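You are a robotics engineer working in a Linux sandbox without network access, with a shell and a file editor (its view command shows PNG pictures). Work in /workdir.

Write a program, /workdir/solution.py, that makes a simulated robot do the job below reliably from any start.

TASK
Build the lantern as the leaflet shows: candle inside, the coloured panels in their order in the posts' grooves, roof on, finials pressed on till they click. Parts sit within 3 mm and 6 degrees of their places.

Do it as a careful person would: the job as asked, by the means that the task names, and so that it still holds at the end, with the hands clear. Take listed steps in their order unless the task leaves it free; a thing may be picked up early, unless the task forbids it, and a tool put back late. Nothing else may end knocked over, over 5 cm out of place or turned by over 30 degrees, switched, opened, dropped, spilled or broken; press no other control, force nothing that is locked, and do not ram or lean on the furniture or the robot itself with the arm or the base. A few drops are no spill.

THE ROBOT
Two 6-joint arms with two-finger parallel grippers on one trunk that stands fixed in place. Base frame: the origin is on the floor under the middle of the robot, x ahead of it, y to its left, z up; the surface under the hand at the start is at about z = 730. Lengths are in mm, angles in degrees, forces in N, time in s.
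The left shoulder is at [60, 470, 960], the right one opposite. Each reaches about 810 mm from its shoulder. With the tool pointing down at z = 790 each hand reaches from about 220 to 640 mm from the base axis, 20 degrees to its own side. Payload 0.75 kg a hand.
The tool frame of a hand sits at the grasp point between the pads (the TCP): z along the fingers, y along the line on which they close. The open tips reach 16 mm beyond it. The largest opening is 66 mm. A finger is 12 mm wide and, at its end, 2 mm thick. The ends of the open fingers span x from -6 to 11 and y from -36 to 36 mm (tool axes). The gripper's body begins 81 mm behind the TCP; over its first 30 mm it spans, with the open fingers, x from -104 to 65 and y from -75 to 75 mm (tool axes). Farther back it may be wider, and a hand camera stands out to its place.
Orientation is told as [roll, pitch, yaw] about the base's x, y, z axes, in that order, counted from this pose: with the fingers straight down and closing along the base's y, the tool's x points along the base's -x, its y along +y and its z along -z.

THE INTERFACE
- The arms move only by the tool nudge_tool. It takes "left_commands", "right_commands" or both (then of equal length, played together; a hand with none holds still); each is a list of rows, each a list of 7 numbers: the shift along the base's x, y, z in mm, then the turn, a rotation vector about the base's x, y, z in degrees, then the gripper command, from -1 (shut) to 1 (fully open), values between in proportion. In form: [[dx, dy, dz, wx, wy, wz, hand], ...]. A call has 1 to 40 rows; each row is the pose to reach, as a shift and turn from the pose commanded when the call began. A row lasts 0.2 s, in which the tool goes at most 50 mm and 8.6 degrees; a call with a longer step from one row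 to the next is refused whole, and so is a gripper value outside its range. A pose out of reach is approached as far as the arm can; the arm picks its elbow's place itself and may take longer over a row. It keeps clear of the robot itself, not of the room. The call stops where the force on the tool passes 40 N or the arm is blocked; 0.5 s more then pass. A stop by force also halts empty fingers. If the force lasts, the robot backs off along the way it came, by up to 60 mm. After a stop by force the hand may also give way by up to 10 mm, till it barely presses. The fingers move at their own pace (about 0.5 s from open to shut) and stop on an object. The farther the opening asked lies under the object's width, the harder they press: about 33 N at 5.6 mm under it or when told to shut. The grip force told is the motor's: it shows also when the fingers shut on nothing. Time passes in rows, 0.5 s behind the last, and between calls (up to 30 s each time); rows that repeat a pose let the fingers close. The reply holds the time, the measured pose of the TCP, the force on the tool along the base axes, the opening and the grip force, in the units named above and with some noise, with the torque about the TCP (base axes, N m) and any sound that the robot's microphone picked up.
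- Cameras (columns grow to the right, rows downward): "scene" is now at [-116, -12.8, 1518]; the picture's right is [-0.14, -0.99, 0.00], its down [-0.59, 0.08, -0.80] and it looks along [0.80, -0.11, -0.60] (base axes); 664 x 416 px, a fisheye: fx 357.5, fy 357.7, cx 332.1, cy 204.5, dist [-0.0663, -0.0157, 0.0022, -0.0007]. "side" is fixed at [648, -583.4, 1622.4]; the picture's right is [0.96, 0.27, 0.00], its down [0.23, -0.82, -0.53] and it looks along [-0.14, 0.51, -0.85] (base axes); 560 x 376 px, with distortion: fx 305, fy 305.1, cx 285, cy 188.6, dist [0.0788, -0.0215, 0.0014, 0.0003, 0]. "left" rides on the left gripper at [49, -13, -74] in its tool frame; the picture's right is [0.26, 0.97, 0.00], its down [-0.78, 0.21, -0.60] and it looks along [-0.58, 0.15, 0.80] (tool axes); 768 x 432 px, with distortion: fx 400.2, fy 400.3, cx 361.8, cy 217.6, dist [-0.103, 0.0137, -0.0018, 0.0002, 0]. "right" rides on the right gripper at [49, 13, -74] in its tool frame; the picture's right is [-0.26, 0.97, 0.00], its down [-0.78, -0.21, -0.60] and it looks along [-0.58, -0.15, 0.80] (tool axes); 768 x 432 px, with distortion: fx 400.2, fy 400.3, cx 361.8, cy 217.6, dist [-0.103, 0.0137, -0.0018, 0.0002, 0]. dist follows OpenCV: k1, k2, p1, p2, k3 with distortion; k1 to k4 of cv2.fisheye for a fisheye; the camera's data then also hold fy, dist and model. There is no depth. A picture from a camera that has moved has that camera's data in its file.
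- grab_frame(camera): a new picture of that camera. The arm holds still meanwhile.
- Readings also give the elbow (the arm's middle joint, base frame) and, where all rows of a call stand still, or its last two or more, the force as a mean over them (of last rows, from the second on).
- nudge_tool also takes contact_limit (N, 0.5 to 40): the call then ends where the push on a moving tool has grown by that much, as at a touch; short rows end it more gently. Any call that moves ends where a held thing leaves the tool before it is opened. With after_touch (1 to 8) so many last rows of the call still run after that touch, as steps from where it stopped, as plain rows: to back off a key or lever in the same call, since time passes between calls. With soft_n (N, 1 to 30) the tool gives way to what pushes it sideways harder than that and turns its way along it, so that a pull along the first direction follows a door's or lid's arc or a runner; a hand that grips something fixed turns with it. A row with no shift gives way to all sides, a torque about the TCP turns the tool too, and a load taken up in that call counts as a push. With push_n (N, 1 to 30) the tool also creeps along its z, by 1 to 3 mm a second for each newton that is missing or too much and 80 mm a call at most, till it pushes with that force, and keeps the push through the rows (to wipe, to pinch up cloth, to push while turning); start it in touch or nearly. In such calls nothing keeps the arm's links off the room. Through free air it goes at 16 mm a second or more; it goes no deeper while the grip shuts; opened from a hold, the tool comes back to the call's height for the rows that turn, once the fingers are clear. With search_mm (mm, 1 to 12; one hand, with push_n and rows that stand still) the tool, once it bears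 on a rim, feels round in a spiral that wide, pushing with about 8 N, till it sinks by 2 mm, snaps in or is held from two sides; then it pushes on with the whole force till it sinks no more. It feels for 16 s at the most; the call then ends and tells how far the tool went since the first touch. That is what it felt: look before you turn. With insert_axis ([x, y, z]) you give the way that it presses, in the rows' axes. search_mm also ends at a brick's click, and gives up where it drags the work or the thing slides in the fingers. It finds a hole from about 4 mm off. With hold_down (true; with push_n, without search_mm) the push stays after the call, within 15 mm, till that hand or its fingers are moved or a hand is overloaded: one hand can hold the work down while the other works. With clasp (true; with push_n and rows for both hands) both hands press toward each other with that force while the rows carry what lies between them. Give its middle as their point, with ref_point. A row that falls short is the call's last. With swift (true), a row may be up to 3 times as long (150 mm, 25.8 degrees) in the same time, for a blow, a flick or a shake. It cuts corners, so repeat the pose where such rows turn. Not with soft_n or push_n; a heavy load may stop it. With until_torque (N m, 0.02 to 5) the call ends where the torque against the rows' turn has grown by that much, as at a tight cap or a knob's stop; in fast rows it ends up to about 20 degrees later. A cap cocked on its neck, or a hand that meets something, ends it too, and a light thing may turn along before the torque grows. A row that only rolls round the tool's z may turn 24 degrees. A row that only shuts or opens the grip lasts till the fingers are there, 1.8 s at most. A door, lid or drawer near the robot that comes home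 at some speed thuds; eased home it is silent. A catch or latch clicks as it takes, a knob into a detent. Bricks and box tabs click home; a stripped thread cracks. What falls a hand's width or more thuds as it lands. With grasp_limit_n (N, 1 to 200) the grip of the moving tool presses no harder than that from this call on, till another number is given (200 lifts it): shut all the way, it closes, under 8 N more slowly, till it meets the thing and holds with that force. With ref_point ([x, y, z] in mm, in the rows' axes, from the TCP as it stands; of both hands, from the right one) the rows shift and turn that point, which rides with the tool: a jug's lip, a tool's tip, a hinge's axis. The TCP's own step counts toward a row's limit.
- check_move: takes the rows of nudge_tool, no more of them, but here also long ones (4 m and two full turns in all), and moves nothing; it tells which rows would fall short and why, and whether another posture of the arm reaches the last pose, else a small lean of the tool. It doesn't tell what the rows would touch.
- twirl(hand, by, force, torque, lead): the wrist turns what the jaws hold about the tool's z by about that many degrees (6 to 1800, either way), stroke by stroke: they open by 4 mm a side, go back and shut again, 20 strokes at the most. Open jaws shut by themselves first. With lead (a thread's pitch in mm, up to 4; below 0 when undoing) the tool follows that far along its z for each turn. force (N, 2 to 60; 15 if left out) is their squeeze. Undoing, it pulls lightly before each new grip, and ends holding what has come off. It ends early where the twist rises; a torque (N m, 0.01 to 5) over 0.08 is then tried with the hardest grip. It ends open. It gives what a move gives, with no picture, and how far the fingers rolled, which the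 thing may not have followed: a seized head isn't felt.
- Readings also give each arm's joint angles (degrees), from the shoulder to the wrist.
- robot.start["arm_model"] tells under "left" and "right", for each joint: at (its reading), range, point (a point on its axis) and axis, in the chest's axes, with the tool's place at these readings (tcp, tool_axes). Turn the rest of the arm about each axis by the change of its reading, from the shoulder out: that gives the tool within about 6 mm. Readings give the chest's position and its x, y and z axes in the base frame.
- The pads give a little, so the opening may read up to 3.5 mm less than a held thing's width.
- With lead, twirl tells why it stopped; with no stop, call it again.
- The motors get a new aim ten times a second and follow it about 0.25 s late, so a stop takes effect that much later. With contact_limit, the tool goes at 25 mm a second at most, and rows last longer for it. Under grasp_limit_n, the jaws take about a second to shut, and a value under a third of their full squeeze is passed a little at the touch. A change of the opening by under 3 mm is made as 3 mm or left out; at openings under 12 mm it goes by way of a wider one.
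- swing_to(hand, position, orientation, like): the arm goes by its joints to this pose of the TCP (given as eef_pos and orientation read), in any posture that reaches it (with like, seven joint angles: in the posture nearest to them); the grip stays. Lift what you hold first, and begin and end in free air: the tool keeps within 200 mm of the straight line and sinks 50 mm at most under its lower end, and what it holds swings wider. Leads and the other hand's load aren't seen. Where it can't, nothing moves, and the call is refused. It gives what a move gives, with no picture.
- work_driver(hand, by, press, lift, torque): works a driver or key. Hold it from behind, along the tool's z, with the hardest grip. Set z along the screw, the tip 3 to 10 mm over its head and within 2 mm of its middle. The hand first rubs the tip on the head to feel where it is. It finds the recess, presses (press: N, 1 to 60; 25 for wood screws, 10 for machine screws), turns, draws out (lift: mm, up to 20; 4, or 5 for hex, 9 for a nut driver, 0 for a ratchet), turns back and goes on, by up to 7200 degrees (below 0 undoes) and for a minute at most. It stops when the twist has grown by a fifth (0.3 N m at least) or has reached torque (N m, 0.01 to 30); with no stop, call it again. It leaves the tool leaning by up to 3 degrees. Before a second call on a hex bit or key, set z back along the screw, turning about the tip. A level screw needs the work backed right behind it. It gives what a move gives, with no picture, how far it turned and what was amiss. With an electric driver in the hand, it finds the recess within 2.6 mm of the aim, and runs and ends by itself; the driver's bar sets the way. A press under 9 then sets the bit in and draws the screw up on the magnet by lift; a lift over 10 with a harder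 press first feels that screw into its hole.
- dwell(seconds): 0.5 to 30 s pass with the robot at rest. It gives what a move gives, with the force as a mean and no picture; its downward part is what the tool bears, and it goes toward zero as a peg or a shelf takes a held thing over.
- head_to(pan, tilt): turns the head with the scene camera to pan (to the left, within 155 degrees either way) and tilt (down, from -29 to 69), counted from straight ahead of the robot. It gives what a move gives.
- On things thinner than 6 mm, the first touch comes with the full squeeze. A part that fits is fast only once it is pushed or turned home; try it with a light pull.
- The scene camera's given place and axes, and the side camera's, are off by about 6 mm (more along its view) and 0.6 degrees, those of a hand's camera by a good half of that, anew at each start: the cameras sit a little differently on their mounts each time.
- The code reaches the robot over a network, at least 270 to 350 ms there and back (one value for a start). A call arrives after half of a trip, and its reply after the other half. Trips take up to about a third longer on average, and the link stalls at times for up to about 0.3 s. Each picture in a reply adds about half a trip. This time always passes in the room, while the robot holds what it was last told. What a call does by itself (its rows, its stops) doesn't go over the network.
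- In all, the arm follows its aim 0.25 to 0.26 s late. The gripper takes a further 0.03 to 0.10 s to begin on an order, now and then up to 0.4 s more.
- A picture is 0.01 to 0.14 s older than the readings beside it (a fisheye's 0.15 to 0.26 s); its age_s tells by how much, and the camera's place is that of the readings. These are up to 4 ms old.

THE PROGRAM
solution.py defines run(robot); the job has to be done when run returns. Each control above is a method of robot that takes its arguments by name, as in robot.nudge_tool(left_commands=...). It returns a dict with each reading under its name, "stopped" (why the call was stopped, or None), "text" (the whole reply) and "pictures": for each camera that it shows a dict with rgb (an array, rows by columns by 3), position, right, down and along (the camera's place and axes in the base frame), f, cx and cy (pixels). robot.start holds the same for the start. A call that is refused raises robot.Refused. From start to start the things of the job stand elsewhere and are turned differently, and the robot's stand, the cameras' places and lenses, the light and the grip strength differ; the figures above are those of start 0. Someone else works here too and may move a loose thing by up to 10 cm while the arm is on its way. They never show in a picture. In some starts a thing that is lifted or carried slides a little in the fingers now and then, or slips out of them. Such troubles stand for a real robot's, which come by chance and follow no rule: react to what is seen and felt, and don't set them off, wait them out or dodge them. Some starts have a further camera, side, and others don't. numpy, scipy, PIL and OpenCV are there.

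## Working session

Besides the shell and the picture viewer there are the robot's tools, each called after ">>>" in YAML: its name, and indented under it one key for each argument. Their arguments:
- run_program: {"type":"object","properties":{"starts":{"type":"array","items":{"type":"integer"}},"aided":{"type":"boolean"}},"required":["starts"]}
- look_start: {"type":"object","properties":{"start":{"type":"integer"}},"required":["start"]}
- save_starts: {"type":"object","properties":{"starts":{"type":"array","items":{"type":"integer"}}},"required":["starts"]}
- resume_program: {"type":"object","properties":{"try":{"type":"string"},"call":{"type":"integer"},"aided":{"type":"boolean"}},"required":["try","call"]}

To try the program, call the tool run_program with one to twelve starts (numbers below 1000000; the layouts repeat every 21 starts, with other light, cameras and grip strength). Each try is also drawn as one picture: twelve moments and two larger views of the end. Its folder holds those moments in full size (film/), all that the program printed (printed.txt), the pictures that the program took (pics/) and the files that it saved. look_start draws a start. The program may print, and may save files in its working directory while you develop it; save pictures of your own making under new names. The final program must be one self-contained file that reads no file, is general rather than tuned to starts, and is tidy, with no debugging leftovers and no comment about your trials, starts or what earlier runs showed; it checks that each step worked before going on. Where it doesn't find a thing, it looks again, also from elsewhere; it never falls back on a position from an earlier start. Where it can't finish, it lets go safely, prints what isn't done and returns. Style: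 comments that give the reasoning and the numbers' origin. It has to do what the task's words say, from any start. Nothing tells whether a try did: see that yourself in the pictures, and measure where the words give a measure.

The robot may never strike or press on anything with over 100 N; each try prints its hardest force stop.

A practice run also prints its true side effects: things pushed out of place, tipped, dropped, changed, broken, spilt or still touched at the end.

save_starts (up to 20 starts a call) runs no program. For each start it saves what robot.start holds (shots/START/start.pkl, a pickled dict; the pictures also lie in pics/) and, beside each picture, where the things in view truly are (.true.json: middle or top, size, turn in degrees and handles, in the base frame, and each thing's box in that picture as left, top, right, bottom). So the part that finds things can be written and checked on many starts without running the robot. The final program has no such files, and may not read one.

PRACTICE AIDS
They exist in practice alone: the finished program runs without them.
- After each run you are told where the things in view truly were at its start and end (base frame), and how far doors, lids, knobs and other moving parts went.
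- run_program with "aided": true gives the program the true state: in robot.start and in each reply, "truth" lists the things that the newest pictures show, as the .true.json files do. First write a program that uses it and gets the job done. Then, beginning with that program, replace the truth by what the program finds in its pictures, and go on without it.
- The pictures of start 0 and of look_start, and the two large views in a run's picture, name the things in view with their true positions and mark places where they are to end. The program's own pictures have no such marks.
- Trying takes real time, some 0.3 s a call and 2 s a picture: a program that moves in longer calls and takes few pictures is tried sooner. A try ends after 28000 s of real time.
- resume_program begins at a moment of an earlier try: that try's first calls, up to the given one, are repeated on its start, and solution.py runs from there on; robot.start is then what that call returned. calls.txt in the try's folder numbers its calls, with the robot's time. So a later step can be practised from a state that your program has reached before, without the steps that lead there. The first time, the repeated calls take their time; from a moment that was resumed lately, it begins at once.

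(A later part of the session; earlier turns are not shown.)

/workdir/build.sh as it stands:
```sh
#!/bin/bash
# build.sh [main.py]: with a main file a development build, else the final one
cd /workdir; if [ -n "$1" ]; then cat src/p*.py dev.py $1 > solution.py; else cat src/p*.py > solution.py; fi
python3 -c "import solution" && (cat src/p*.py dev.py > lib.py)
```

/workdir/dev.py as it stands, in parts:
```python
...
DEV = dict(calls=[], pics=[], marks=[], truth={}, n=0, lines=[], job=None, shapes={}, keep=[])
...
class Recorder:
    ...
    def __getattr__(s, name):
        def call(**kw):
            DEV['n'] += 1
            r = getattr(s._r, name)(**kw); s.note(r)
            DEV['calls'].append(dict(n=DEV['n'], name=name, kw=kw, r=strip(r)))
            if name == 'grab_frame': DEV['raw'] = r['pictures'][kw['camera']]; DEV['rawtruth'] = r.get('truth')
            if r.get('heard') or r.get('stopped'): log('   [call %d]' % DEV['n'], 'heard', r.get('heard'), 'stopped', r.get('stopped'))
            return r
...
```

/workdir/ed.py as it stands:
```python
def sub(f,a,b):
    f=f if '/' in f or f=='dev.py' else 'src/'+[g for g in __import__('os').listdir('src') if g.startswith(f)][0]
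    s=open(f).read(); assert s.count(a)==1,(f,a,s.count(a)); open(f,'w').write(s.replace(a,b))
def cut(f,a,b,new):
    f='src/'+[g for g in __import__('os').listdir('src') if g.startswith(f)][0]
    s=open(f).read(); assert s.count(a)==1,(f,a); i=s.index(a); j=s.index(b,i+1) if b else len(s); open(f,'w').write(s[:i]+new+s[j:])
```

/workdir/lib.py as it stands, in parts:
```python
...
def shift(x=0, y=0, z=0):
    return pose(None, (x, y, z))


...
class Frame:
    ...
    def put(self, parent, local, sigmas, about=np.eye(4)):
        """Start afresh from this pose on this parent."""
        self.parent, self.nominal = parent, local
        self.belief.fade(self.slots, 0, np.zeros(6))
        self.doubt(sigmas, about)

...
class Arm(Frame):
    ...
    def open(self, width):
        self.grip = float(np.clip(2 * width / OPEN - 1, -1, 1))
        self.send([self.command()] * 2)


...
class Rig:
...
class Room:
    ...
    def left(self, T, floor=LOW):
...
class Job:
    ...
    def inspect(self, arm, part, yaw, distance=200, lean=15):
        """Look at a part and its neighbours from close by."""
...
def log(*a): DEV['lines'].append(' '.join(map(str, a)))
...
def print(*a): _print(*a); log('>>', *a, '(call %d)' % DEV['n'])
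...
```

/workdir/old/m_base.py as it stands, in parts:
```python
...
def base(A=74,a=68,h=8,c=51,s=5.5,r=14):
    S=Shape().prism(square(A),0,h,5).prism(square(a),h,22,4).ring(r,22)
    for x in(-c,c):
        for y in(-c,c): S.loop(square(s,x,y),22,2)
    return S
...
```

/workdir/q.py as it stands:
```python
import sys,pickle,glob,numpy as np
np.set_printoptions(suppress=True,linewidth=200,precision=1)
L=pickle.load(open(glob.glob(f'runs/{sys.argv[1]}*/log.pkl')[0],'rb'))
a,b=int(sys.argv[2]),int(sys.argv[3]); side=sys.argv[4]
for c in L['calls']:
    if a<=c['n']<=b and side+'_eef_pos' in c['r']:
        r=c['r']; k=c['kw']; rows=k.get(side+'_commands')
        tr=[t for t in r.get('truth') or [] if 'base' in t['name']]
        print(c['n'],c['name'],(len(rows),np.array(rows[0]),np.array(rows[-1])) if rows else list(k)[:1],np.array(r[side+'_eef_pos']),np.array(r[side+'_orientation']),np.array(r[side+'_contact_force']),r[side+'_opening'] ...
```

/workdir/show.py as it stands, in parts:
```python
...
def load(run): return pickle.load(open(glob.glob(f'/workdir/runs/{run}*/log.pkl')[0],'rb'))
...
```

View /workdir/v/a.png

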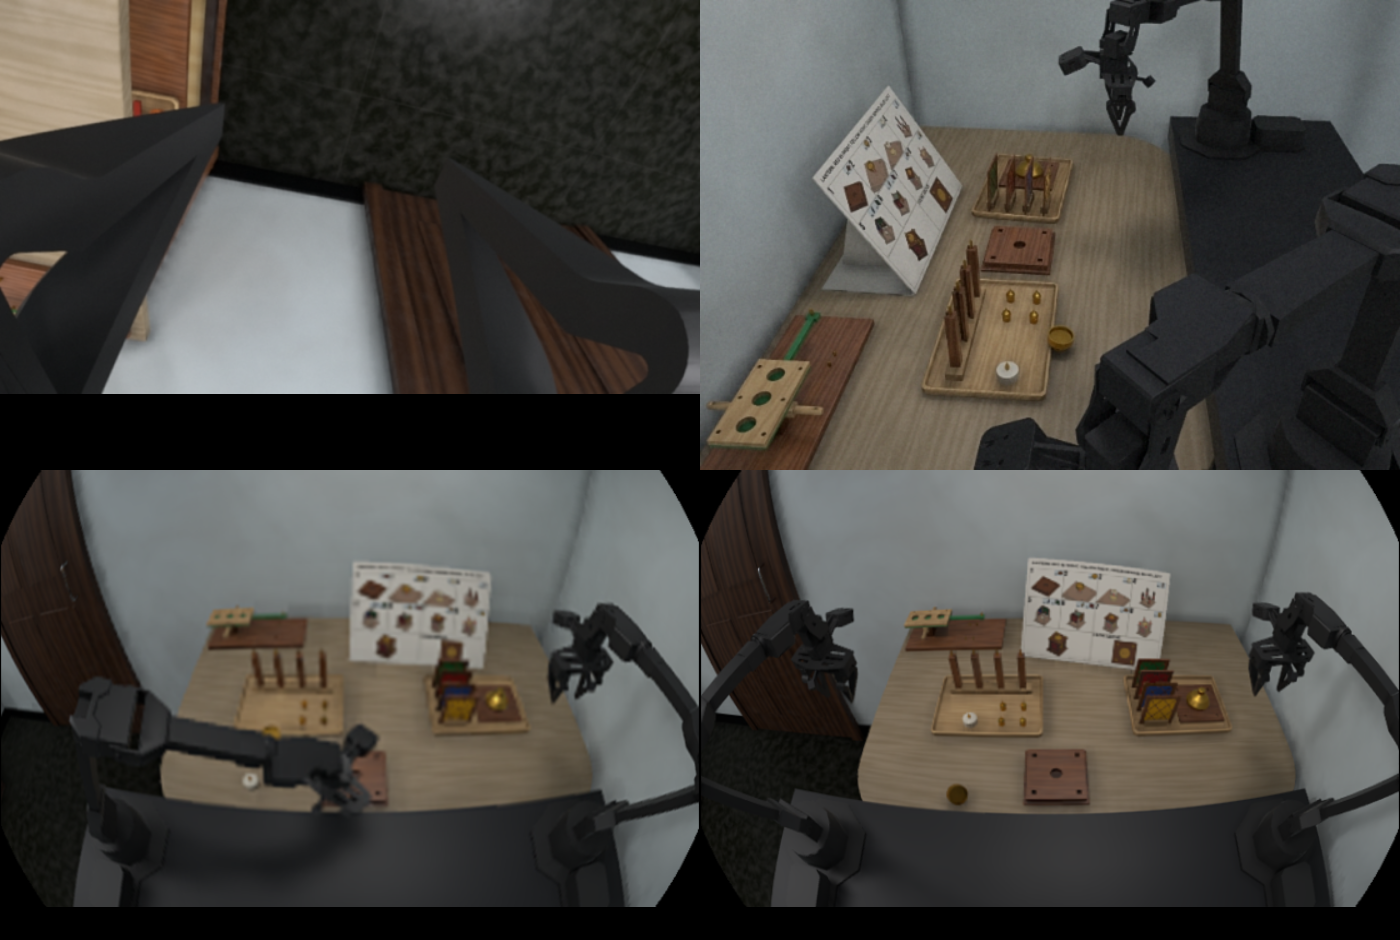

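```bash
cd /workdir && cat > solution.py <<'E'
def run(robot):
    s = robot.start
    print({k: s[k] for k in ("stopped", "left_eef_pos", "left_orientation", "left_opening", "left_contact_force")})
    for rows in ([[0,0,0,0,0,0,1]], [[0,0,0,0,0,0,1]]*3, [[0,0,5*k,0,0,0,1] for k in range(1,5)], [[0,0,5*k,0,0,0,1] for k in range(1,5)]):
        s = robot.nudge_tool(left_commands=rows)
        print({k: s[k] for k in ("time", "stopped", "left_eef_pos", "left_opening", "left_contact_force")})
E
sed -n '28,44p' runs/032_start132/calls.txt | tr '\n' ';'
```

```text
28 54.9 s nudge_tool;29 56.8 s nudge_tool;30 58.7 s nudge_tool;31 60.0 s nudge_tool;32 62.3 s nudge_tool;33 65.0 s nudge_tool;34 67.6 s nudge_tool;35 68.9 s nudge_tool;36 69.2 s grab_frame;37 73.2 s nudge_tool;38 73.5 s grab_frame;39 77.8 s nudge_tool;40 82.1 s nudge_tool;41 82.4 s grab_frame;42 84.9 s nudge_tool;43 86.8 s nudge_tool;44 87.8 s nudge_tool;
```

>>> resume_program:
  try: "runs/032_start132"
  call: 46

```text
start 132: the program ran to its end; ended at 96 s after 4 calls; force stops 0; side effects: none; picture: runs/034_start132/film.png
truly, at the start (base frame, mm): lantern base middle [559.0, -82.0, 741.0], turned -86.0 degrees; candle holder middle [419.0, 198.0, 747.0], turned -56.0 degrees; battery candle middle [288.0, 233.0, 748.0], turned 146.0 degrees; grooved post middle [593.0, 253.0, 812.0], turned -90.0 degrees; red panel middle [558.0, -277.0, 792.0], turned -90.0 degrees; grooved post middle [593.0, 193.0, 812.0], turned 0.0 degrees; yellow panel middle [470.0, -277.0, 792.0], turned -90.0 degrees; grooved post middle [593.0, 133.0, 812.0], turned 0.0 degrees; green panel middle [602.0, -277.0, 792.0], turned -90.0 degrees; grooved post middle [593.0, 73.0, 812.0],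 turned -90.0 degrees; blue panel middle [514.0, -277.0, 792.0], turned -90.0 degrees; domed roof middle [538.0, -417.0, 766.0], turned -90.0 degrees; brass finial middle [473.0, 123.0, 751.0], turned -90.0 degrees; brass finial middle [473.0, 68.0, 751.0], turned -90.0 degrees; brass finial middle [525.0, 123.0, 751.0], turned -90.0 degrees; brass finial middle [525.0, 68.0, 751.0], turned -90.0 degrees
truly, at the end (base frame, mm): lantern base middle [310.0, -13.0, 741.0], turned -90.0 degrees; candle holder middle [419.0, 198.0, 747.0], turned -56.0 degrees; battery candle middle [288.0, 233.0, 748.0], turned 146.0 degrees; grooved post middle [593.0, 253.0, 812.0], turned -90.0 degrees; red panel middle [558.0, -277.0, 792.0], turned -90.0 degrees; grooved post middle [593.0, 193.0, 812.0], turned 0.0 degrees; yellow panel middle [470.0, -277.0, 792.0], turned -90.0 degrees; grooved post middle [593.0, 133.0, 812.0], turned 0.0 degrees; green panel middle [602.0, -277.0, 792.0], turned -90.0 degrees; grooved post middle [593.0, 73.0, 812.0], turned -90.0 degrees; blue panel middle [514.0, -277.0, 792.0], turned -90.0 degrees; domed roof middle [538.0, -417.0, 766.0], turned -90.0 degrees; brass finial middle [473.0, 123.0, 751.0], turned -90.0 degrees; brass finial middle [473.0, 68.0, 751.0], turned -90.0 degrees; brass finial middle [525.0, 123.0, 751.0], turned -90.0 degrees; brass finial middle [525.0, 68.0, 751.0], turned -90.0 degrees
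{'stopped': None, 'left_eef_pos': [200.7, 32.3, 843.3], 'left_orientation': [4.2, -7.8, -33.5], 'left_opening': 66.0, 'left_contact_force': [1.4, -3.8, 0.0]}
{'time': 91.0, 'stopped': None, 'left_eef_pos': [200.7, 32.4, 843.3], 'left_opening': 66.0, 'left_contact_force': [1.5, -3.9, -1.8]}
{'time': 92.4, 'stopped': None, 'left_eef_pos': [200.5, 32.5, 843.3], 'left_opening': 66.0, 'left_contact_force': [0.5, -3.1, -0.2]}
{'time': 94.0, 'stopped': None, 'left_eef_pos': [199.4, 36.7, 852.9], 'left_opening': 66.0, 'left_contact_force': [0.0, 1.1, -3.4]}
{'time': 95.7, 'stopped': None, 'left_eef_pos': [199.5, 35.8, 872.6], 'left_opening': 66.0, 'left_contact_force': [-0.5, 1.2, -4.8]}
```

```bash
cd /workdir && awk '{print $4}' runs/032_start132/calls.txt | sort | uniq -c; awk 'NR>1{d=$2-p; printf "%.1f\n", d} {p=$2}' runs/032_start132/calls.txt | sort -n | uniq -c | sort -rn | head -8; ls runs/032_start132/pics | tr '\n' ' '; cat runs/032_start132/printed.txt | head; sed -n '1,28p' runs/032_start132/calls.txt | tr '\n' ';'; grep -n "left the tool" runs/03[012]*/dev.txt | cut -c1-200 | head -20
```

```text
      7 grab_frame
      1 head_to
  42541 nudge_tool
  26140 1.1
  14868 1.0
   1382 1.2
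    116 1.3
      4 2.1
      4 1.9
      4 1.5
      4 0.3
000_left.json 000_left.png 000_right.json 000_right.png 000_scene.json 000_scene.png 000_side.json 000_side.png 007_scene.json 007_scene.png 010_right.json 010_right.png 012_right.json 012_right.png 015_right.json 015_right.png 045_right.json 045_right.png 048_right.json 048_right.png 052_left.json 052_left.png 1 2.6 s nudge_tool;2 5.9 s nudge_tool;3 7.2 s nudge_tool;4 8.5 s nudge_tool;5 10.0 s head_to;6 10.4 s grab_frame;7 22.2 s nudge_tool;8 22.6 s grab_frame;9 25.7 s nudge_tool;10 26.0 s grab_frame;11 29.5 s nudge_tool;12 29.9 s grab_frame;13 31.7 s nudge_tool;14 32.8 s nudge_tool;15 34.4 s nudge_tool;16 35.5 s nudge_tool;17 36.7 s nudge_tool;18 38.2 s nudge_tool;19 39.3 s nudge_tool;20 40.3 s nudge_tool;21 41.4 s nudge_tool;22 42.9 s nudge_tool;23 45.0 s nudge_tool;24 47.0 s nudge_tool;25 49.1 s nudge_tool;26 51.0 s nudge_tool;27 52.8 s nudge_tool;28 54.9 s nudge_tool;runs/030_start114/dev.txt:996:   [call 789] heard None stopped stopped in row 6 (left hand): the held thing left the tool; the commanded pose is now the measured one
runs/030_start114/dev.txt:1051:   [call 862] heard None stopped stopped in row 8 (left hand): the held thing left the tool; the commanded pose is now the measured one
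runs/030_start114/dev.txt:1104:   [call 919] heard None stopped stopped in row 5 (right hand): the held thing left the tool; the commanded pose is now the measured one
runs/030_start114/dev.txt:1227:   [call 1018] heard None stopped stopped in row 6 (right hand): the held thing left the tool; the commanded pose is now the measured one
runs/030_start115/dev.txt:897:   [call 815] heard None stopped stopped in row 5 (left hand): the held thing left the tool; the commanded pose is now the measured one
runs/030_start115/dev.txt:951:   [call 877] heard None stopped stopped in row 6 (right hand): the held thing left the tool; the commanded pose is now the measured one
runs/030_start115/dev.txt:1002:   [call 943] heard None stopped stopped in row 1 (right hand): the held thing left the tool; the commanded pose is now the measured one
runs/030_start116/dev.txt:886:   [call 791] heard None stopped stopped in row 3 (left hand): the held thing left the tool; the commanded pose is now the measured one
runs/030_start116/dev.txt:942:   [call 852] heard None stopped stopped in row 5 (left hand): the held thing left the tool; the commanded pose is now the measured one
runs/030_start116/dev.txt:1079:   [call 962] heard None stopped stopped in row 5 (right hand): the held thing left the tool; the commanded pose is now the measured one
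runs/030_start117/dev.txt:884:   [call 764] heard None stopped stopped in row 6 (left hand): the held thing left the tool; the commanded pose is now the measured one
runs/030_start117/dev.txt:939:   [call 822] heard None stopped stopped in row 5 (right hand): the held thing left the tool; the commanded pose is now the measured one
runs/030_start117/dev.txt:993:   [call 895] heard None stopped stopped in row 5 (left hand): the held thing left the tool; the commanded pose is now the measured one
runs/030_start119/dev.txt:786:   [call 731] heard None stopped stopped in row 7 (left hand): the held thing left the tool; the commanded pose is now the measured one
runs/030_start119/dev.txt:844:   [call 791] heard None stopped stopped in row 5 (right hand): the held thing left the tool; the commanded pose is now the measured one
runs/030_start119/dev.txt:898:   [call 856] heard None stopped stopped in row 5 (left hand): the held thing left the tool; the commanded pose is now the measured one
runs/030_start119/dev.txt:952:   [call 922] heard None stopped stopped in row 7 (right hand): the held thing left the tool; the commanded pose is now the measured one
runs/030_start120/dev.txt:1139:   [call 944] heard None stopped stopped in row 3 (left hand): the held thing left the tool; the commanded pose is now the measured one
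runs/030_start120/dev.txt:1202:   [call 1013] heard None stopped stopped in row 5 (right hand): the held thing left the tool; the commanded pose is now the measured one
runs/030_start120/dev.txt:1257:   [call 1079] heard None stopped stopped in row 5 (left hand): the held thing left the tool; the commanded pose is now the measured one
```

```bash
cd /workdir && cat > solution.py <<'E'
def run(robot):
    s = robot.start
    print({k: s[k] for k in ("stopped", "left_eef_pos", "left_orientation", "right_eef_pos", "right_orientation")}, s.get("text", "")[:300])
E
python3 -c "
import json
for n in '048_right','052_left': d=json.load(open('runs/032_start132/pics/%s.json'%n)); print(n,d['position'],d['along'])"
```

```text
048_right [250.3, -143.7, 876.5] [0.325, 0.7583, -0.5651]
052_left [164.1, 36.0, 909.9] [0.6842, -0.2073, -0.6992]
```

>>> resume_program:
  try: "runs/032_start132"
  call: 42

```text
start 132: the program ran to its end; ended at 85 s after 0 calls; force stops 0; side effects: none; picture: runs/035_start132/film.png
truly, at the start (base frame, mm): lantern base middle [559.0, -82.0, 741.0], turned -86.0 degrees; candle holder middle [419.0, 198.0, 747.0], turned -56.0 degrees; battery candle middle [288.0, 233.0, 748.0], turned 146.0 degrees; grooved post middle [593.0, 253.0, 812.0], turned -90.0 degrees; red panel middle [558.0, -277.0, 792.0], turned -90.0 degrees; grooved post middle [593.0, 193.0, 812.0], turned 0.0 degrees; yellow panel middle [470.0, -277.0, 792.0], turned -90.0 degrees; grooved post middle [593.0, 133.0, 812.0], turned 0.0 degrees; green panel middle [602.0, -277.0, 792.0], turned -90.0 degrees; grooved post middle [593.0, 73.0, 812.0], turned -90.0 degrees; blue panel middle [514.0, -277.0, 792.0], turned -90.0 degrees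; domed roof middle [538.0, -417.0, 766.0], turned -90.0 degrees; brass finial middle [473.0, 123.0, 751.0], turned -90.0 degrees; brass finial middle [473.0, 68.0, 751.0], turned -90.0 degrees; brass finial middle [525.0, 123.0, 751.0], turned -90.0 degrees; brass finial middle [525.0, 68.0, 751.0], turned -90.0 degrees
truly, at the end (base frame, mm): lantern base middle [310.0, -13.0, 741.0], turned -90.0 degrees; candle holder middle [419.0, 198.0, 747.0], turned -56.0 degrees; battery candle middle [288.0, 233.0, 748.0], turned 146.0 degrees; grooved post middle [593.0, 253.0, 812.0], turned -90.0 degrees; red panel middle [558.0, -277.0, 792.0], turned -90.0 degrees; grooved post middle [593.0, 193.0, 812.0], turned 0.0 degrees; yellow panel middle [470.0, -277.0, 792.0], turned -90.0 degrees; grooved post middle [593.0, 133.0, 812.0], turned 0.0 degrees; green panel middle [602.0, -277.0, 792.0], turned -90.0 degrees; grooved post middle [593.0, 73.0, 812.0], turned -90.0 degrees; blue panel middle [514.0, -277.0, 792.0], turned -90.0 degrees; domed roof middle [538.0, -417.0, 766.0], turned -90.0 degrees; brass finial middle [473.0, 123.0, 751.0], turned -90.0 degrees; brass finial middle [473.0, 68.0, 751.0], turned -90.0 degrees; brass finial middle [525.0, 123.0, 751.0], turned -90.0 degrees; brass finial middle [525.0, 68.0, 751.0], turned -90.0 degrees
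{'stopped': None, 'left_eef_pos': [213.9, 24.9, 845.4], 'left_orientation': [2.8, -8.2, -31.8], 'right_eef_pos': [305.8, -422.0, 1035.8], 'right_orientation': [-0.4, -1.6, 10.8]} time: 84.9
left_eef_pos: [213.9, 24.9, 845.4]
left_orientation: [2.8, -8.2, -31.8]
left_contact_force: [0.5, 0.2, -3.3]
left_wrist_torque: [-0.18, -0.05, -0.04]
left_opening: 66.0
left_finger_force: 0.0
left_joint angles: [74.2, 28.8, 0.0, 91.5, -9.2, 55.8, 47.5]
left_elbow: [114.0, 281.0, 1194.0]
r
```

```bash
cd /workdir && python3 - <<'E'
from ed import *
sub('dev.py',"""            DEV['n'] += 1
""","""            DEV['n'] += 1
            if DEV['n'] > DEV.get('limit', 2600): raise SystemExit('watchdog')
""")
E
echo "DEV['limit']=52" > x1.py; ./build.sh x1.py
```

```text
(no output)
```

>>> run_program:
  starts: [132]
  aided: true

```text
start 132: the program ran to its end; ended at 105 s after 52 calls; force stops 0; side effects: none; picture: runs/036_start132/film.png
truly, at the start (base frame, mm): lantern base middle [559.0, -82.0, 741.0], turned -86.0 degrees; candle holder middle [419.0, 198.0, 747.0], turned -56.0 degrees; battery candle middle [288.0, 233.0, 748.0], turned 146.0 degrees; grooved post middle [593.0, 253.0, 812.0], turned -90.0 degrees; red panel middle [558.0, -277.0, 792.0], turned -90.0 degrees; grooved post middle [593.0, 193.0, 812.0], turned 0.0 degrees; yellow panel middle [470.0, -277.0, 792.0], turned -90.0 degrees; grooved post middle [593.0, 133.0, 812.0], turned 0.0 degrees; green panel middle [602.0, -277.0, 792.0], turned -90.0 degrees; grooved post middle [593.0, 73.0, 812.0], turned -90.0 degrees; blue panel middle [514.0, -277.0, 792.0], turned -90.0 degrees; domed roof middle [538.0, -417.0, 766.0], turned -90.0 degrees; brass finial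 middle [473.0, 123.0, 751.0], turned -90.0 degrees; brass finial middle [473.0, 68.0, 751.0], turned -90.0 degrees; brass finial middle [525.0, 123.0, 751.0], turned -90.0 degrees; brass finial middle [525.0, 68.0, 751.0], turned -90.0 degrees
truly, at the end (base frame, mm): lantern base middle [315.0, -9.0, 741.0], turned -91.0 degrees; candle holder middle [419.0, 198.0, 747.0], turned -56.0 degrees; battery candle middle [288.0, 233.0, 748.0], turned 146.0 degrees; grooved post middle [593.0, 253.0, 812.0], turned -90.0 degrees; red panel middle [558.0, -277.0, 792.0], turned -90.0 degrees; grooved post middle [593.0, 193.0, 812.0], turned 0.0 degrees; yellow panel middle [470.0, -277.0, 792.0], turned -90.0 degrees; grooved post middle [593.0, 133.0, 812.0], turned 0.0 degrees; green panel middle [602.0, -277.0, 792.0], turned -90.0 degrees; grooved post middle [593.0, 73.0, 812.0], turned -90.0 degrees; blue panel middle [514.0, -277.0, 792.0], turned -90.0 degrees; domed roof middle [538.0, -417.0, 766.0], turned -90.0 degrees; brass finial middle [473.0, 123.0, 751.0], turned -90.0 degrees; brass finial middle [473.0, 68.0, 751.0], turned -90.0 degrees; brass finial middle [525.0, 123.0, 751.0], turned -90.0 degrees; brass finial middle [525.0, 68.0, 751.0], turned -90.0 degrees
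Trouble: the base is not where it was
le "solution.py", line 1844, in call
    if DEV['n'] > DEV.get('limit', 2600): raise SystemExit('watchdog')
                                          ^^^^^^^^^^^^^^^^^^^^^^^^^^^^
SystemExit: watchdog

cpu 13 s, 11 pictures, last: fetch_base , press None
```

```bash
cd /workdir && cat > x1.py <<'E'
DEV['limit']=7
def main(robot):
    s=robot.start; s['pictures']=dict(s.get('pictures') or {})
    for side in 'left','right': s['pictures'][side]=robot.grab_frame(camera=side)['pictures'][side]
    job=Job(robot); rig=job.rig; rig.left.mounted=True
    job.base.put(None,shift(310,-13,730),np.ones(6)); job.base.lost=False
    call=Rig.call
    def c(self,n,**k):
        call(self,n,**k); r=np.array(k['left_commands']); print(len(r),r[0].round(1),r[-1].round(1),self.reply['left_eef_pos'],self.reply['stopped'])
    Rig.call=c
    job.inspect(rig.left,job.base,-80,200,20)
E
./build.sh x1.py
```

```text
(no output)
```

>>> resume_program:
  try: "runs/032_start132"
  call: 41

```text
start 132: the program ran to its end; ended at 89 s after 4 calls; force stops 0; side effects: none; picture: runs/037_start132/film.png
truly, at the start (base frame, mm): lantern base middle [559.0, -82.0, 741.0], turned -86.0 degrees; candle holder middle [419.0, 198.0, 747.0], turned -56.0 degrees; battery candle middle [288.0, 233.0, 748.0], turned 146.0 degrees; grooved post middle [593.0, 253.0, 812.0], turned -90.0 degrees; red panel middle [558.0, -277.0, 792.0], turned -90.0 degrees; grooved post middle [593.0, 193.0, 812.0], turned 0.0 degrees; yellow panel middle [470.0, -277.0, 792.0], turned -90.0 degrees; grooved post middle [593.0, 133.0, 812.0], turned 0.0 degrees; green panel middle [602.0, -277.0, 792.0], turned -90.0 degrees; grooved post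 middle [593.0, 73.0, 812.0], turned -90.0 degrees; blue panel middle [514.0, -277.0, 792.0], turned -90.0 degrees; domed roof middle [538.0, -417.0, 766.0], turned -90.0 degrees; brass finial middle [473.0, 123.0, 751.0], turned -90.0 degrees; brass finial middle [473.0, 68.0, 751.0], turned -90.0 degrees; brass finial middle [525.0, 123.0, 751.0], turned -90.0 degrees; brass finial middle [525.0, 68.0, 751.0], turned -90.0 degrees
truly, at the end (base frame, mm): lantern base middle [310.0, -13.0, 741.0], turned -90.0 degrees; candle holder middle [419.0, 198.0, 747.0], turned -56.0 degrees; battery candle middle [288.0, 233.0, 748.0], turned 146.0 degrees; grooved post middle [593.0, 253.0, 812.0], turned -90.0 degrees; red panel middle [558.0, -277.0, 792.0], turned -90.0 degrees; grooved post middle [593.0, 193.0, 812.0], turned 0.0 degrees; yellow panel middle [470.0, -277.0, 792.0], turned -90.0 degrees; grooved post middle [593.0, 133.0, 812.0], turned 0.0 degrees; green panel middle [602.0, -277.0, 792.0], turned -90.0 degrees; grooved post middle [593.0, 73.0, 812.0], turned -90.0 degrees; blue panel middle [514.0, -277.0, 792.0], turned -90.0 degrees; domed roof middle [538.0, -417.0, 766.0], turned -90.0 degrees; brass finial middle [473.0, 123.0, 751.0], turned -90.0 degrees; brass finial middle [473.0, 68.0, 751.0], turned -90.0 degrees; brass finial middle [525.0, 123.0, 751.0], turned -90.0 degrees; brass finial middle [525.0, 68.0, 751.0], turned -90.0 degrees
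18 [ 0.7 -2.6  8.9 -1.  -0.3 -0.1  1. ] [ 72.4  48.2 -32.8 -10.2  -3.5 -59.2   1. ] [294.7, 62.2, 818.5] None
cpu 0 s, 1 pictures, last: [], press None
```

```bash
cd /workdir && cat > solution.py <<'E'
def run(robot):
    s = robot.start
    print(s["time"], s["left_eef_pos"])
    for rows in ([[-2,0,-20+4*k,0,0,0,1] for k in range(6)], [[-15,5,-20+4*k,0,0,0,1] for k in range(6)], [[0,0,5*k,0,0,0,1] for k in range(1,7)]):
        c = robot.check_move(left_commands=rows); print("check:", c["text"][:330])
        s = robot.nudge_tool(left_commands=rows)
        print({k: s[k] for k in ("time", "stopped", "left_eef_pos")}, [l for l in s["text"].split("\n") if not l.startswith(("left_", "right_", "chest", "head", "time"))][:3], [k for k in s if not k.startswith(("left_", "right_"))])
E
```

```text
(no output)
```

>>> resume_program:
  try: "runs/032_start132"
  call: 46

```text
start 132: the program ran to its end; ended at 95 s after 6 calls; force stops 0; side effects: none; picture: runs/038_start132/film.png
truly, at the start (base frame, mm): lantern base middle [559.0, -82.0, 741.0], turned -86.0 degrees; candle holder middle [419.0, 198.0, 747.0], turned -56.0 degrees; battery candle middle [288.0, 233.0, 748.0], turned 146.0 degrees; grooved post middle [593.0, 253.0, 812.0], turned -90.0 degrees; red panel middle [558.0, -277.0, 792.0], turned -90.0 degrees; grooved post middle [593.0, 193.0, 812.0], turned 0.0 degrees; yellow panel middle [470.0, -277.0, 792.0], turned -90.0 degrees; grooved post middle [593.0, 133.0, 812.0], turned 0.0 degrees; green panel middle [602.0, -277.0, 792.0], turned -90.0 degrees; grooved post middle [593.0, 73.0, 812.0], turned -90.0 degrees; blue panel middle [514.0, -277.0, 792.0], turned -90.0 degrees; domed roof middle [538.0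, -417.0, 766.0], turned -90.0 degrees; brass finial middle [473.0, 123.0, 751.0], turned -90.0 degrees; brass finial middle [473.0, 68.0, 751.0], turned -90.0 degrees; brass finial middle [525.0, 123.0, 751.0], turned -90.0 degrees; brass finial middle [525.0, 68.0, 751.0], turned -90.0 degrees
truly, at the end (base frame, mm): lantern base middle [310.0, -13.0, 741.0], turned -90.0 degrees; candle holder middle [419.0, 198.0, 747.0], turned -56.0 degrees; battery candle middle [288.0, 233.0, 748.0], turned 146.0 degrees; grooved post middle [593.0, 253.0, 812.0], turned -90.0 degrees; red panel middle [558.0, -277.0, 792.0], turned -90.0 degrees; grooved post middle [593.0, 193.0, 812.0], turned 0.0 degrees; yellow panel middle [470.0, -277.0, 792.0], turned -90.0 degrees; grooved post middle [593.0, 133.0, 812.0], turned 0.0 degrees; green panel middle [602.0, -277.0, 792.0], turned -90.0 degrees; grooved post middle [593.0, 73.0, 812.0], turned -90.0 degrees; blue panel middle [514.0, -277.0, 792.0], turned -90.0 degrees; domed roof middle [538.0, -417.0, 766.0], turned -90.0 degrees; brass finial middle [473.0, 123.0, 751.0], turned -90.0 degrees; brass finial middle [473.0, 68.0, 751.0], turned -90.0 degrees; brass finial middle [525.0, 123.0, 751.0], turned -90.0 degrees; brass finial middle [525.0, 68.0, 751.0], turned -90.0 degrees
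89.9 [200.7, 32.3, 843.3]
check: left hand would fall short: row 1, 2, 3, 4, 5 (row 1: the arm would meet the robot's body; short by 20.0 mm and 0.0 degrees; another posture of the arm reaches the last pose)
{'time': 91.3, 'stopped': None, 'left_eef_pos': [200.6, 32.4, 843.3]} ["left hand out of reach, approached as far as the arm can: row 1 (row 1: the arm would meet the robot's body; short by 20.0 mm and 0.0 degrees)", "left joints allow a turn about the tool's z of: [0.0, -60.0]"] ['stopped', 'text', 'time', 'left hand out of reach, approached as far as the arm can', "left joints allow a turn about the tool's z of", 'chest position', 'chest axes', 'head pan, tilt', 'pictures']
check: left hand would fall short: row 1, 2, 3, 4, 5, 6 (row 1: the arm would meet the robot's body; short by 25.0 mm and 0.0 degrees; another posture of the arm reaches the last pose)
{'time': 92.7, 'stopped': None, 'left_eef_pos': [200.5, 32.5, 843.3]} ["left hand out of reach, approached as far as the arm can: row 1 (row 1: the arm would meet the robot's body; short by 25.0 mm and 0.0 degrees)", "left joints allow a turn about the tool's z of: [0.0, -60.0]"] ['stopped', 'text', 'time', 'left hand out of reach, approached as far as the arm can', "left joints allow a turn about the tool's z of", 'chest position', 'chest axes', 'head pan, tilt', 'pictures']
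check: every row is in reach
{'time': 95.1, 'stopped': None, 'left_eef_pos': [199.5, 36.7, 862.8]} ["left joints allow a turn about the tool's z of: [220.0, -120.0]"] ['stopped', 'text', 'time', "left joints allow a turn about the tool's z of", 'chest position', 'chest axes', 'head pan, tilt', 'pictures']
```

```bash
cd /workdir && cat > st3.py <<'E'
import sys,glob,pickle,collections
for d in sorted(glob.glob('runs/029*')+glob.glob('runs/03[012]*')):
    try: L=pickle.load(open(d+'/log.pkl','rb'))
    except Exception as e: continue
    for c in L['calls']:
        for k,v in c['r'].items():
            if 'reach' in k:
                side=k.split()[0]; m=[m for m in L['marks'] if m['n']<c['n']]
                print(d[5:],c['n'],m[-1]['text'] if m else '',len(c['kw'].get(side+'_commands',[])),str(v)[:130],c['r'][side+'_eef_pos'],c['r'][side+'_orientation'])
E
python3 st3.py | cut -c1-260 | head -30
```

```text
030_start120 550 set_in yellow panel 7 row 7 (row 7: joint 5 at its end (1 is at the shoulder); short by 4.0 mm and 1.0 degrees) [312.9, -58.4, 998.9] [3.5, 44.1, 5.4]
030_start120 555 set_in yellow panel 1 row 1 (row 1: joint 5 at its end (1 is at the shoulder); short by 4.0 mm and 1.0 degrees) [312.3, -55.5, 995.8] [2.9, 44.8, 4.3]
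032_start131 710 set_in roof 1 row 1 (row 1: the arm is stretched; short by 6.0 mm and 0.0 degrees) [316.6, -13.9, 959.0] [1.7, 15.2, 81.9]
032_start131 724 set_in roof 5 row 1 (row 1: joint 5 at its end (1 is at the shoulder); short by 6.0 mm and 0.0 degrees) [307.6, -28.8, 955.8] [1.2, 21.9, 82.4]
032_start131 725 set_in roof 5 row 1 (row 1: joint 5 at its end (1 is at the shoulder); short by 4.0 mm and 0.0 degrees) [307.7, -28.2, 958.4] [1.1, 21.5, 82.4]
032_start131 726 set_in roof 4 row 1 (row 1: joint 5 at its end (1 is at the shoulder); short by 5.0 mm and 0.0 degrees) [307.6, -27.8, 958.7] [1.1, 21.4, 82.4]
032_start131 727 set_in roof 5 row 1 (row 1: joint 5 at its end (1 is at the shoulder); short by 4.0 mm and 0.0 degrees) [307.6, -27.7, 959.0] [1.1, 21.4, 82.4]
032_start131 728 set_in roof 4 row 1 (row 1: joint 5 at its end (1 is at the shoulder); short by 4.0 mm and 0.0 degrees) [308.0, -27.6, 958.9] [0.8, 21.4, 82.3]
032_start131 732 set_in roof 5 row 2 (row 2: joint 5 at its end (1 is at the shoulder); short by 6.0 mm and 0.0 degrees) [308.2, -25.7, 955.8] [1.2, 21.0, 82.6]
032_start131 733 set_in roof 4 row 1 (row 1: joint 5 at its end (1 is at the shoulder); short by 4.0 mm and 0.0 degrees) [308.6, -25.8, 955.8] [1.2, 21.0, 82.6]
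032_start131 734 set_in roof 4 row 1 (row 1: joint 5 at its end (1 is at the shoulder); short by 4.0 mm and 0.0 degrees) [308.8, -25.1, 955.8] [1.1, 20.8, 82.6]
032_start131 735 set_in roof 4 row 1 (row 1: joint 5 at its end (1 is at the shoulder); short by 3.0 mm and 0.0 degrees) [309.0, -25.0, 955.8] [1.1, 20.7, 82.7]
032_start131 736 set_in roof 5 row 2 (row 2: joint 5 at its end (1 is at the shoulder); short by 7.0 mm and 1.0 degrees) [309.6, -24.9, 955.7] [1.2, 20.6, 82.7]
032_start131 737 set_in roof 4 row 1 (row 1: joint 5 at its end (1 is at the shoulder); short by 3.0 mm and 0.0 degrees) [309.8, -24.9, 955.7] [1.1, 20.6, 82.8]
032_start131 738 set_in roof 5 row 1 (row 1: joint 5 at its end (1 is at the shoulder); short by 3.0 mm and 0.0 degrees) [310.0, -24.8, 955.7] [1.1, 20.6, 82.8]
032_start131 739 set_in roof 14 row 2 (row 2: joint 5 at its end (1 is at the shoulder); short by 6.0 mm and 0.0 degrees) [310.4, -24.8, 955.9] [1.0, 20.5, 82.7]
032_start131 740 set_in roof 5 row 1 (row 1: joint 5 at its end (1 is at the shoulder); short by 3.0 mm and 0.0 degrees) [310.4, -24.7, 955.9] [0.9, 20.5, 82.7]
032_start131 741 set_in roof 4 row 1 (row 1: joint 5 at its end (1 is at the shoulder); short by 3.0 mm and 0.0 degrees) [310.5, -24.5, 955.9] [0.9, 20.4, 82.8]
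032_start131 742 set_in roof 5 row 1 (row 1: joint 5 at its end (1 is at the shoulder); short by 3.0 mm and 0.0 degrees) [310.6, -24.1, 956.0] [1.0, 20.3, 82.9]
032_start131 743 set_in roof 4 row 1 (row 1: joint 5 at its end (1 is at the shoulder); short by 4.0 mm and 0.0 degrees) [310.7, -23.9, 956.0] [1.0, 20.2, 82.9]
032_start131 744 set_in roof 4 row 1 (row 1: joint 5 at its end (1 is at the shoulder); short by 4.0 mm and 0.0 degrees) [310.7, -23.3, 955.9] [1.0, 20.0, 82.8]
032_start131 745 set_in roof 5 row 2 (row 2: joint 5 at its end (1 is at the shoulder); short by 5.0 mm and 1.0 degrees) [310.8, -20.6, 956.2] [1.0, 19.1, 82.6]
032_start131 749 set_in roof 7 row 1 (row 1: joint 5 at its end (1 is at the shoulder); short by 6.0 mm and 0.0 degrees) [311.7, -20.2, 956.2] [1.0, 18.8, 82.6]
032_start131 751 set_in roof 2 row 2 (row 2: joint 5 at its end (1 is at the shoulder); short by 5.0 mm and 0.0 degrees) [313.3, -24.0, 956.8] [1.2, 19.6, 82.6]
032_start131 753 set_in roof 2 row 2 (row 2: joint 5 at its end (1 is at the shoulder); short by 5.0 mm and 0.0 degrees) [310.5, -25.5, 955.7] [1.4, 20.5, 83.0]
032_start131 755 set_in roof 1 row 1 (row 1: joint 5 at its end (1 is at the shoulder); short by 3.0 mm and 1.0 degrees) [311.0, -23.3, 961.0] [1.1, 19.3, 82.9]
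032_start131 756 set_in roof 5 row 5 (row 5: joint 5 at its end (1 is at the shoulder); short by 6.0 mm and 0.0 degrees) [310.0, -23.5, 962.4] [1.0, 19.4, 82.6]
032_start131 757 set_in roof 3 row 3 (row 3: joint 5 at its end (1 is at the shoulder); short by 4.0 mm and 0.0 degrees) [307.8, -22.9, 964.6] [1.7, 19.1, 83.0]
032_start131 761 set_in roof 4 row 2 (row 2: joint 5 at its end (1 is at the shoulder); short by 7.0 mm and 0.0 degrees) [311.2, -25.5, 966.9] [1.4, 19.1, 83.3]
032_start131 762 set_in roof 4 row 1 (row 1: joint 5 at its end (1 is at the shoulder); short by 4.0 mm and 0.0 degrees) [311.2, -25.0, 966.2] [1.4, 19.1, 83.3]
```

```bash
cd /workdir && python3 st3.py | awk '{print $1,$3,$4}' | uniq -c; awk '/== call .*take roof/{p=1} p' runs/032_start131/dev.txt | grep -v "pic .*\(post\|base\|whole\)" | head -48 | cut -c1-150; python3 q.py 032_start131 700 712 right | cut -c1-200
```

```text
      2 030_start120 set_in yellow
     48 032_start131 set_in roof
      2 032_start138 set_in holder
== call 650 t 1157: take roof
  plan roof [ 550. -422.  733.] -> [318. -11. 866.] right lean 0 pads [ 0.  0. 54.] yaws -14 75 0.1s
   pic 132 roof: True found 0.81 surprise 1.7 n 416 move [ 0.8  2.7  2.6  0.   1.7 -1.4] 
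   pic 133 roof: True found 0.74 surprise 0.4 n 284 move [-0.1  0.6 -0.2  0.1  0.1  0. ] 
  grip 20.8 33.1 call 660
   steer off [ 228.8 -406.7 -127.5   -0.1    1.   -90.2] h -126.4 a 556.2 F [-0.3  0.6 -6.9] call 661
   steer off [ 231.9 -406.3 -115.7   -0.1    1.   -90.4] h -114.6 a 557.3 F [-1.9 -0.1 -6.2] call 662
   steer off [ 231.9 -406.5 -103.8   -0.1    1.1  -90.5] h -102.5 a 557.5 F [-0.6  1.  -6. ] call 663
   steer off [ 234.7 -407.   -97.7    0.4    0.3  -90.4] h -97.2 a 559.0 F [11.   0.4 -3.4] call 664
== call 664 t 1180: set_in roof
   watch off [ 0.5  1.6 43.6  0.2  0.3  0.1] h 44.1 a 1.7 F [3.3 4.6 1. ] call 666
   pic 134 roof: False found 0.79 surprise 6.4 n 405 move [ 2.3 -1.2 -6.3 -0.3 -0.9 -3.8] 
   pic 135 roof: False found 0.69 surprise 6.9 n 213 move [ 1.5 -0.2 -5.5 -0.  -0.6 -3.8] 
   pic 134 roof: True found 0.80 surprise 3.4 n 405 move [ 2.2 -1.3 -6.4 -0.3 -0.9 -3.8] 
   pic 135 roof: True found 0.70 surprise 1.9 n 213 move [-0.9  0.7  0.7  0.2  0.3 -0.2] 
   look off [ 1.5  1.9 37.   0.9  0.1 -4. ] h 37.8 a 7.3 F [3.3 4.6 1. ] call 668
   pic 136 roof: True found 0.76 surprise 2.0 n 418 move [ 0.4 -0.3 -0.9 -0.3 -0.5 -0.2] 
   pic 137 roof: True found 0.67 surprise 1.2 n 206 move [ 0.1  0.1  0.3  0.1 -0.   0. ] 
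   look off [ 1.  -2.8 19.5  0.1 -0.2 -0. ] h 19.7 a 3.0 F [ 7.6 12.5  0. ] call 673
   steer off [-0.7  2.1 22.7  0.6 -0.4  0.1] h 23.5 a 2.2 F [-2.9 -6.  -5.4] call 674
   steer off [ 1.1  1.4 22.9  0.6 -0.4 -0. ] h 23.7 a 1.8 F [4.2 9.5 1.4] call 675
   steer off [-0.4 -1.  17.6  0.1 -0.1 -0. ] h 17.8 a 1.1 F [ 6.5 12.4  1.8] call 676
   steer off [-0.4 -0.3 13.9  0.3 -0.2  0. ] h 14.4 a 0.5 F [ 6.8 10.8  2.5] call 677
   pic 138 roof: True found 0.77 surprise 4.1 n 401 move [ 5.9 -0.6  0.5 -0.5 -5.9 -0.2] 
   pic 139 roof: True found 0.70 surprise 1.3 n 201 move [-0.3 -0.1 -0.3  0.1 -0.  -0.1] 
   look off [ 0.1  0.4 14.2  6.2 -0.7  0. ] h 20.2 a 0.7 F [ 6.8 10.8  2.5] call 679
   peck off [ 0.1  0.4 14.2  6.2 -0.7  0. ] h 20.2 a 0.7 F [ 6.8 10.8  2.5] call 679
   steer off [-0.6  2.1 25.8  6.2 -0.5 -0. ] h 31.6 a 2.6 F [-3.1 -4.4 -7.2] call 680
   steer off [-0.8  1.8 39.   6.1 -0.5  0. ] h 44.8 a 2.3 F [-2.3 -3.6 -5.3] call 681
   pic 140 roof: True found 0.82 surprise 0.8 n 401 move [-0.5 -0.3 -0.6  0.1  0.   0. ] 
   pic 141 roof: True found 0.68 surprise 1.3 n 201 move [ 0.3 -0.1  0.5 -0.1  0.   0.1] 
   look off [ 0.2  2.2 39.   6.1 -0.6 -0.1] h 44.8 a 2.6 F [-2.3 -3.6 -5.3] call 683
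   pic 142 roof: True found 0.82 surprise 0.9 n 408 move [ 0.3 -0.2 -0.3 -0.2  0.  -0. ] 
   pic 143 roof: True found 0.68 surprise 0.9 n 201 move [-0.1  0.2  0.1  0.1  0.  -0. ] 
   look off [ 1.  -2.4 25.9  0.  -0.3 -0.1] h 26.2 a 2.7 F [-4.3 -8.1 -1.9] call 691
   steer off [-1.3  0.6 23.5 -0.1 -0.2  0.2] h 23.7 a 1.7 F [-5.  -8.4 -3.1] call 692
   steer off [ 0.   1.6 23.2  0.2 -0.2  0.2] h 23.5 a 1.8 F [-1.7 -1.8 -0.9] call 693
   steer off [ 0.8  1.5 22.7  0.2 -0.3  0.3] h 23.1 a 2.0 F [ 0.6  0.7 -1.2] call 694
   steer off [ 0.5  0.2 21.1 -0.  -0.2  0.3] h 21.3 a 0.9 F [3.  5.5 0.5] call 695
   steer off [ 0.2 -0.5 19.5 -0.2 -0.   0.3] h 19.7 a 0.9 F [3.6 6.1 1.7] call 696
   steer off [-0.3  0.4 16.9 -0.2 -0.   0.4] h 17.1 a 0.9 F [3.7 6.4 3.6] call 697
   steer off [-0.4  0.2 13.6 -0.2 -0.   0.4] h 13.8 a 0.9 F [4.3 7.3 4.3] call 698
   pic 144 roof: False found 0.78 surprise 5.0 n 395 move [ 7.1 -0.8  0.1 -0.7 -7.4 -0.1] 
   pic 145 roof: False found 0.71 surprise 5.3 n 196 move [ 7.1 -0.8  0.5 -0.6 -7.4 -0.1] 
   pic 144 roof: True found 0.78 surprise 1.4 n 396 move [ 7.1 -0.8  0.  -0.7 -7.4 -0.1] 
   pic 145 roof: True found 0.71 surprise 1.3 n 195 move [-0.1 -0.1  0.3  0.1 -0.   0. ] 
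   look off [ 0.2  1.4 13.4  7.1 -0.7  0.4] h 20.3 a 2.2 F [4.3 7.3 4.3] call 700
   peck off [ 0.2  1.4 13.4  7.1 -0.7  0.4] h 20.3 a 2.2 F [4.3 7.3 4.3] call 700
701 nudge_tool (3, array([ 0.1,  0.1,  3.8,  0. ,  0. ,  0. , -1. ]), array([ 0.3,  0.4, 11.4,  0. ,  0. ,  0. , -1. ])) [317.4 -15.6 961.3] [ 2.1  7.4 81.4] [ -6.3 -11.3  -5.6] 20.4 [([316.0, -12.0, 
702 nudge_tool (3, array([ 0. , -0.3,  3.9,  0. ,  0. ,  0. , -1. ]), array([ 0. , -0.9, 11.7,  0. ,  0. ,  0. , -1. ])) [317.4 -15.7 975.2] [ 2.   7.  81.4] [ -6.3 -10.2  -3.8] 20.4 [([316.0, -12.0, 
705 nudge_tool (8, array([-2.1,  1.2,  0. , -0. , -0. ,  0.3, -1. ]), array([-3.8,  4. , -9.9, -7.6,  0.9,  0.5, -1. ])) [316.4 -12.7 968.3] [ 1.6 13.6 81.6] [-2.7 -6.1 -2.3] 20.4 [([316.0, -12.0, 741
706 nudge_tool (1, array([ 1.2, -0.7, -2.7, -1.2,  0.1,  0.2, -1. ]), array([ 1.2, -0.7, -2.7, -1.2,  0.1,  0.2, -1. ])) [316.4 -14.3 965.4] [ 1.6 14.5 81.9] [-1.9 -2.4 -0.6] 20.4 [([316.0, -12.0, 741
707 nudge_tool (3, array([ 0.2, -0.1, -1.8, -0.2,  0.1, -0. , -1. ]), array([ 1.5,  0.7, -7.6, -0.4,  0. , -0.1, -1. ])) [316.5 -14.  959.3] [ 1.8 15.2 81.9] [-0.7 -2.5 -0.7] 20.4 [([316.0, -12.0, 741
710 nudge_tool (1, array([ 1.4,  3.6,  0.5,  0. ,  0. ,  0. , -1. ]), array([ 1.4,  3.6,  0.5,  0. ,  0. ,  0. , -1. ])) [316.6 -13.9 959. ] [ 1.7 15.2 81.9] [-1.1 -3.4 -0.2] 20.4 [([316.0, -12.0, 741
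711 nudge_tool (1, array([ 3.3, -0. , -1. ,  0. ,  0. ,  0. , -1. ]), array([ 3.3, -0. , -1. ,  0. ,  0. ,  0. , -1. ])) [317.8 -14.1 947. ] [ 2.1 16.1 82.3] [0.8 2.3 0.6] 20.4 [([316.0, -12.0, 741.0]
712 nudge_tool (4, array([ 0.1,  0.2,  4.6,  0.8, -0.4, -0.1, -1. ]), array([ 0.5,  0.9, 18.5,  3.1, -1.4, -0.5, -1. ])) [319.6 -12.6 953.7] [ 1.3 14.2 81.7] [ 6.9 12.  -0.3] 20.4 [([316.0, -12.0, 741
```

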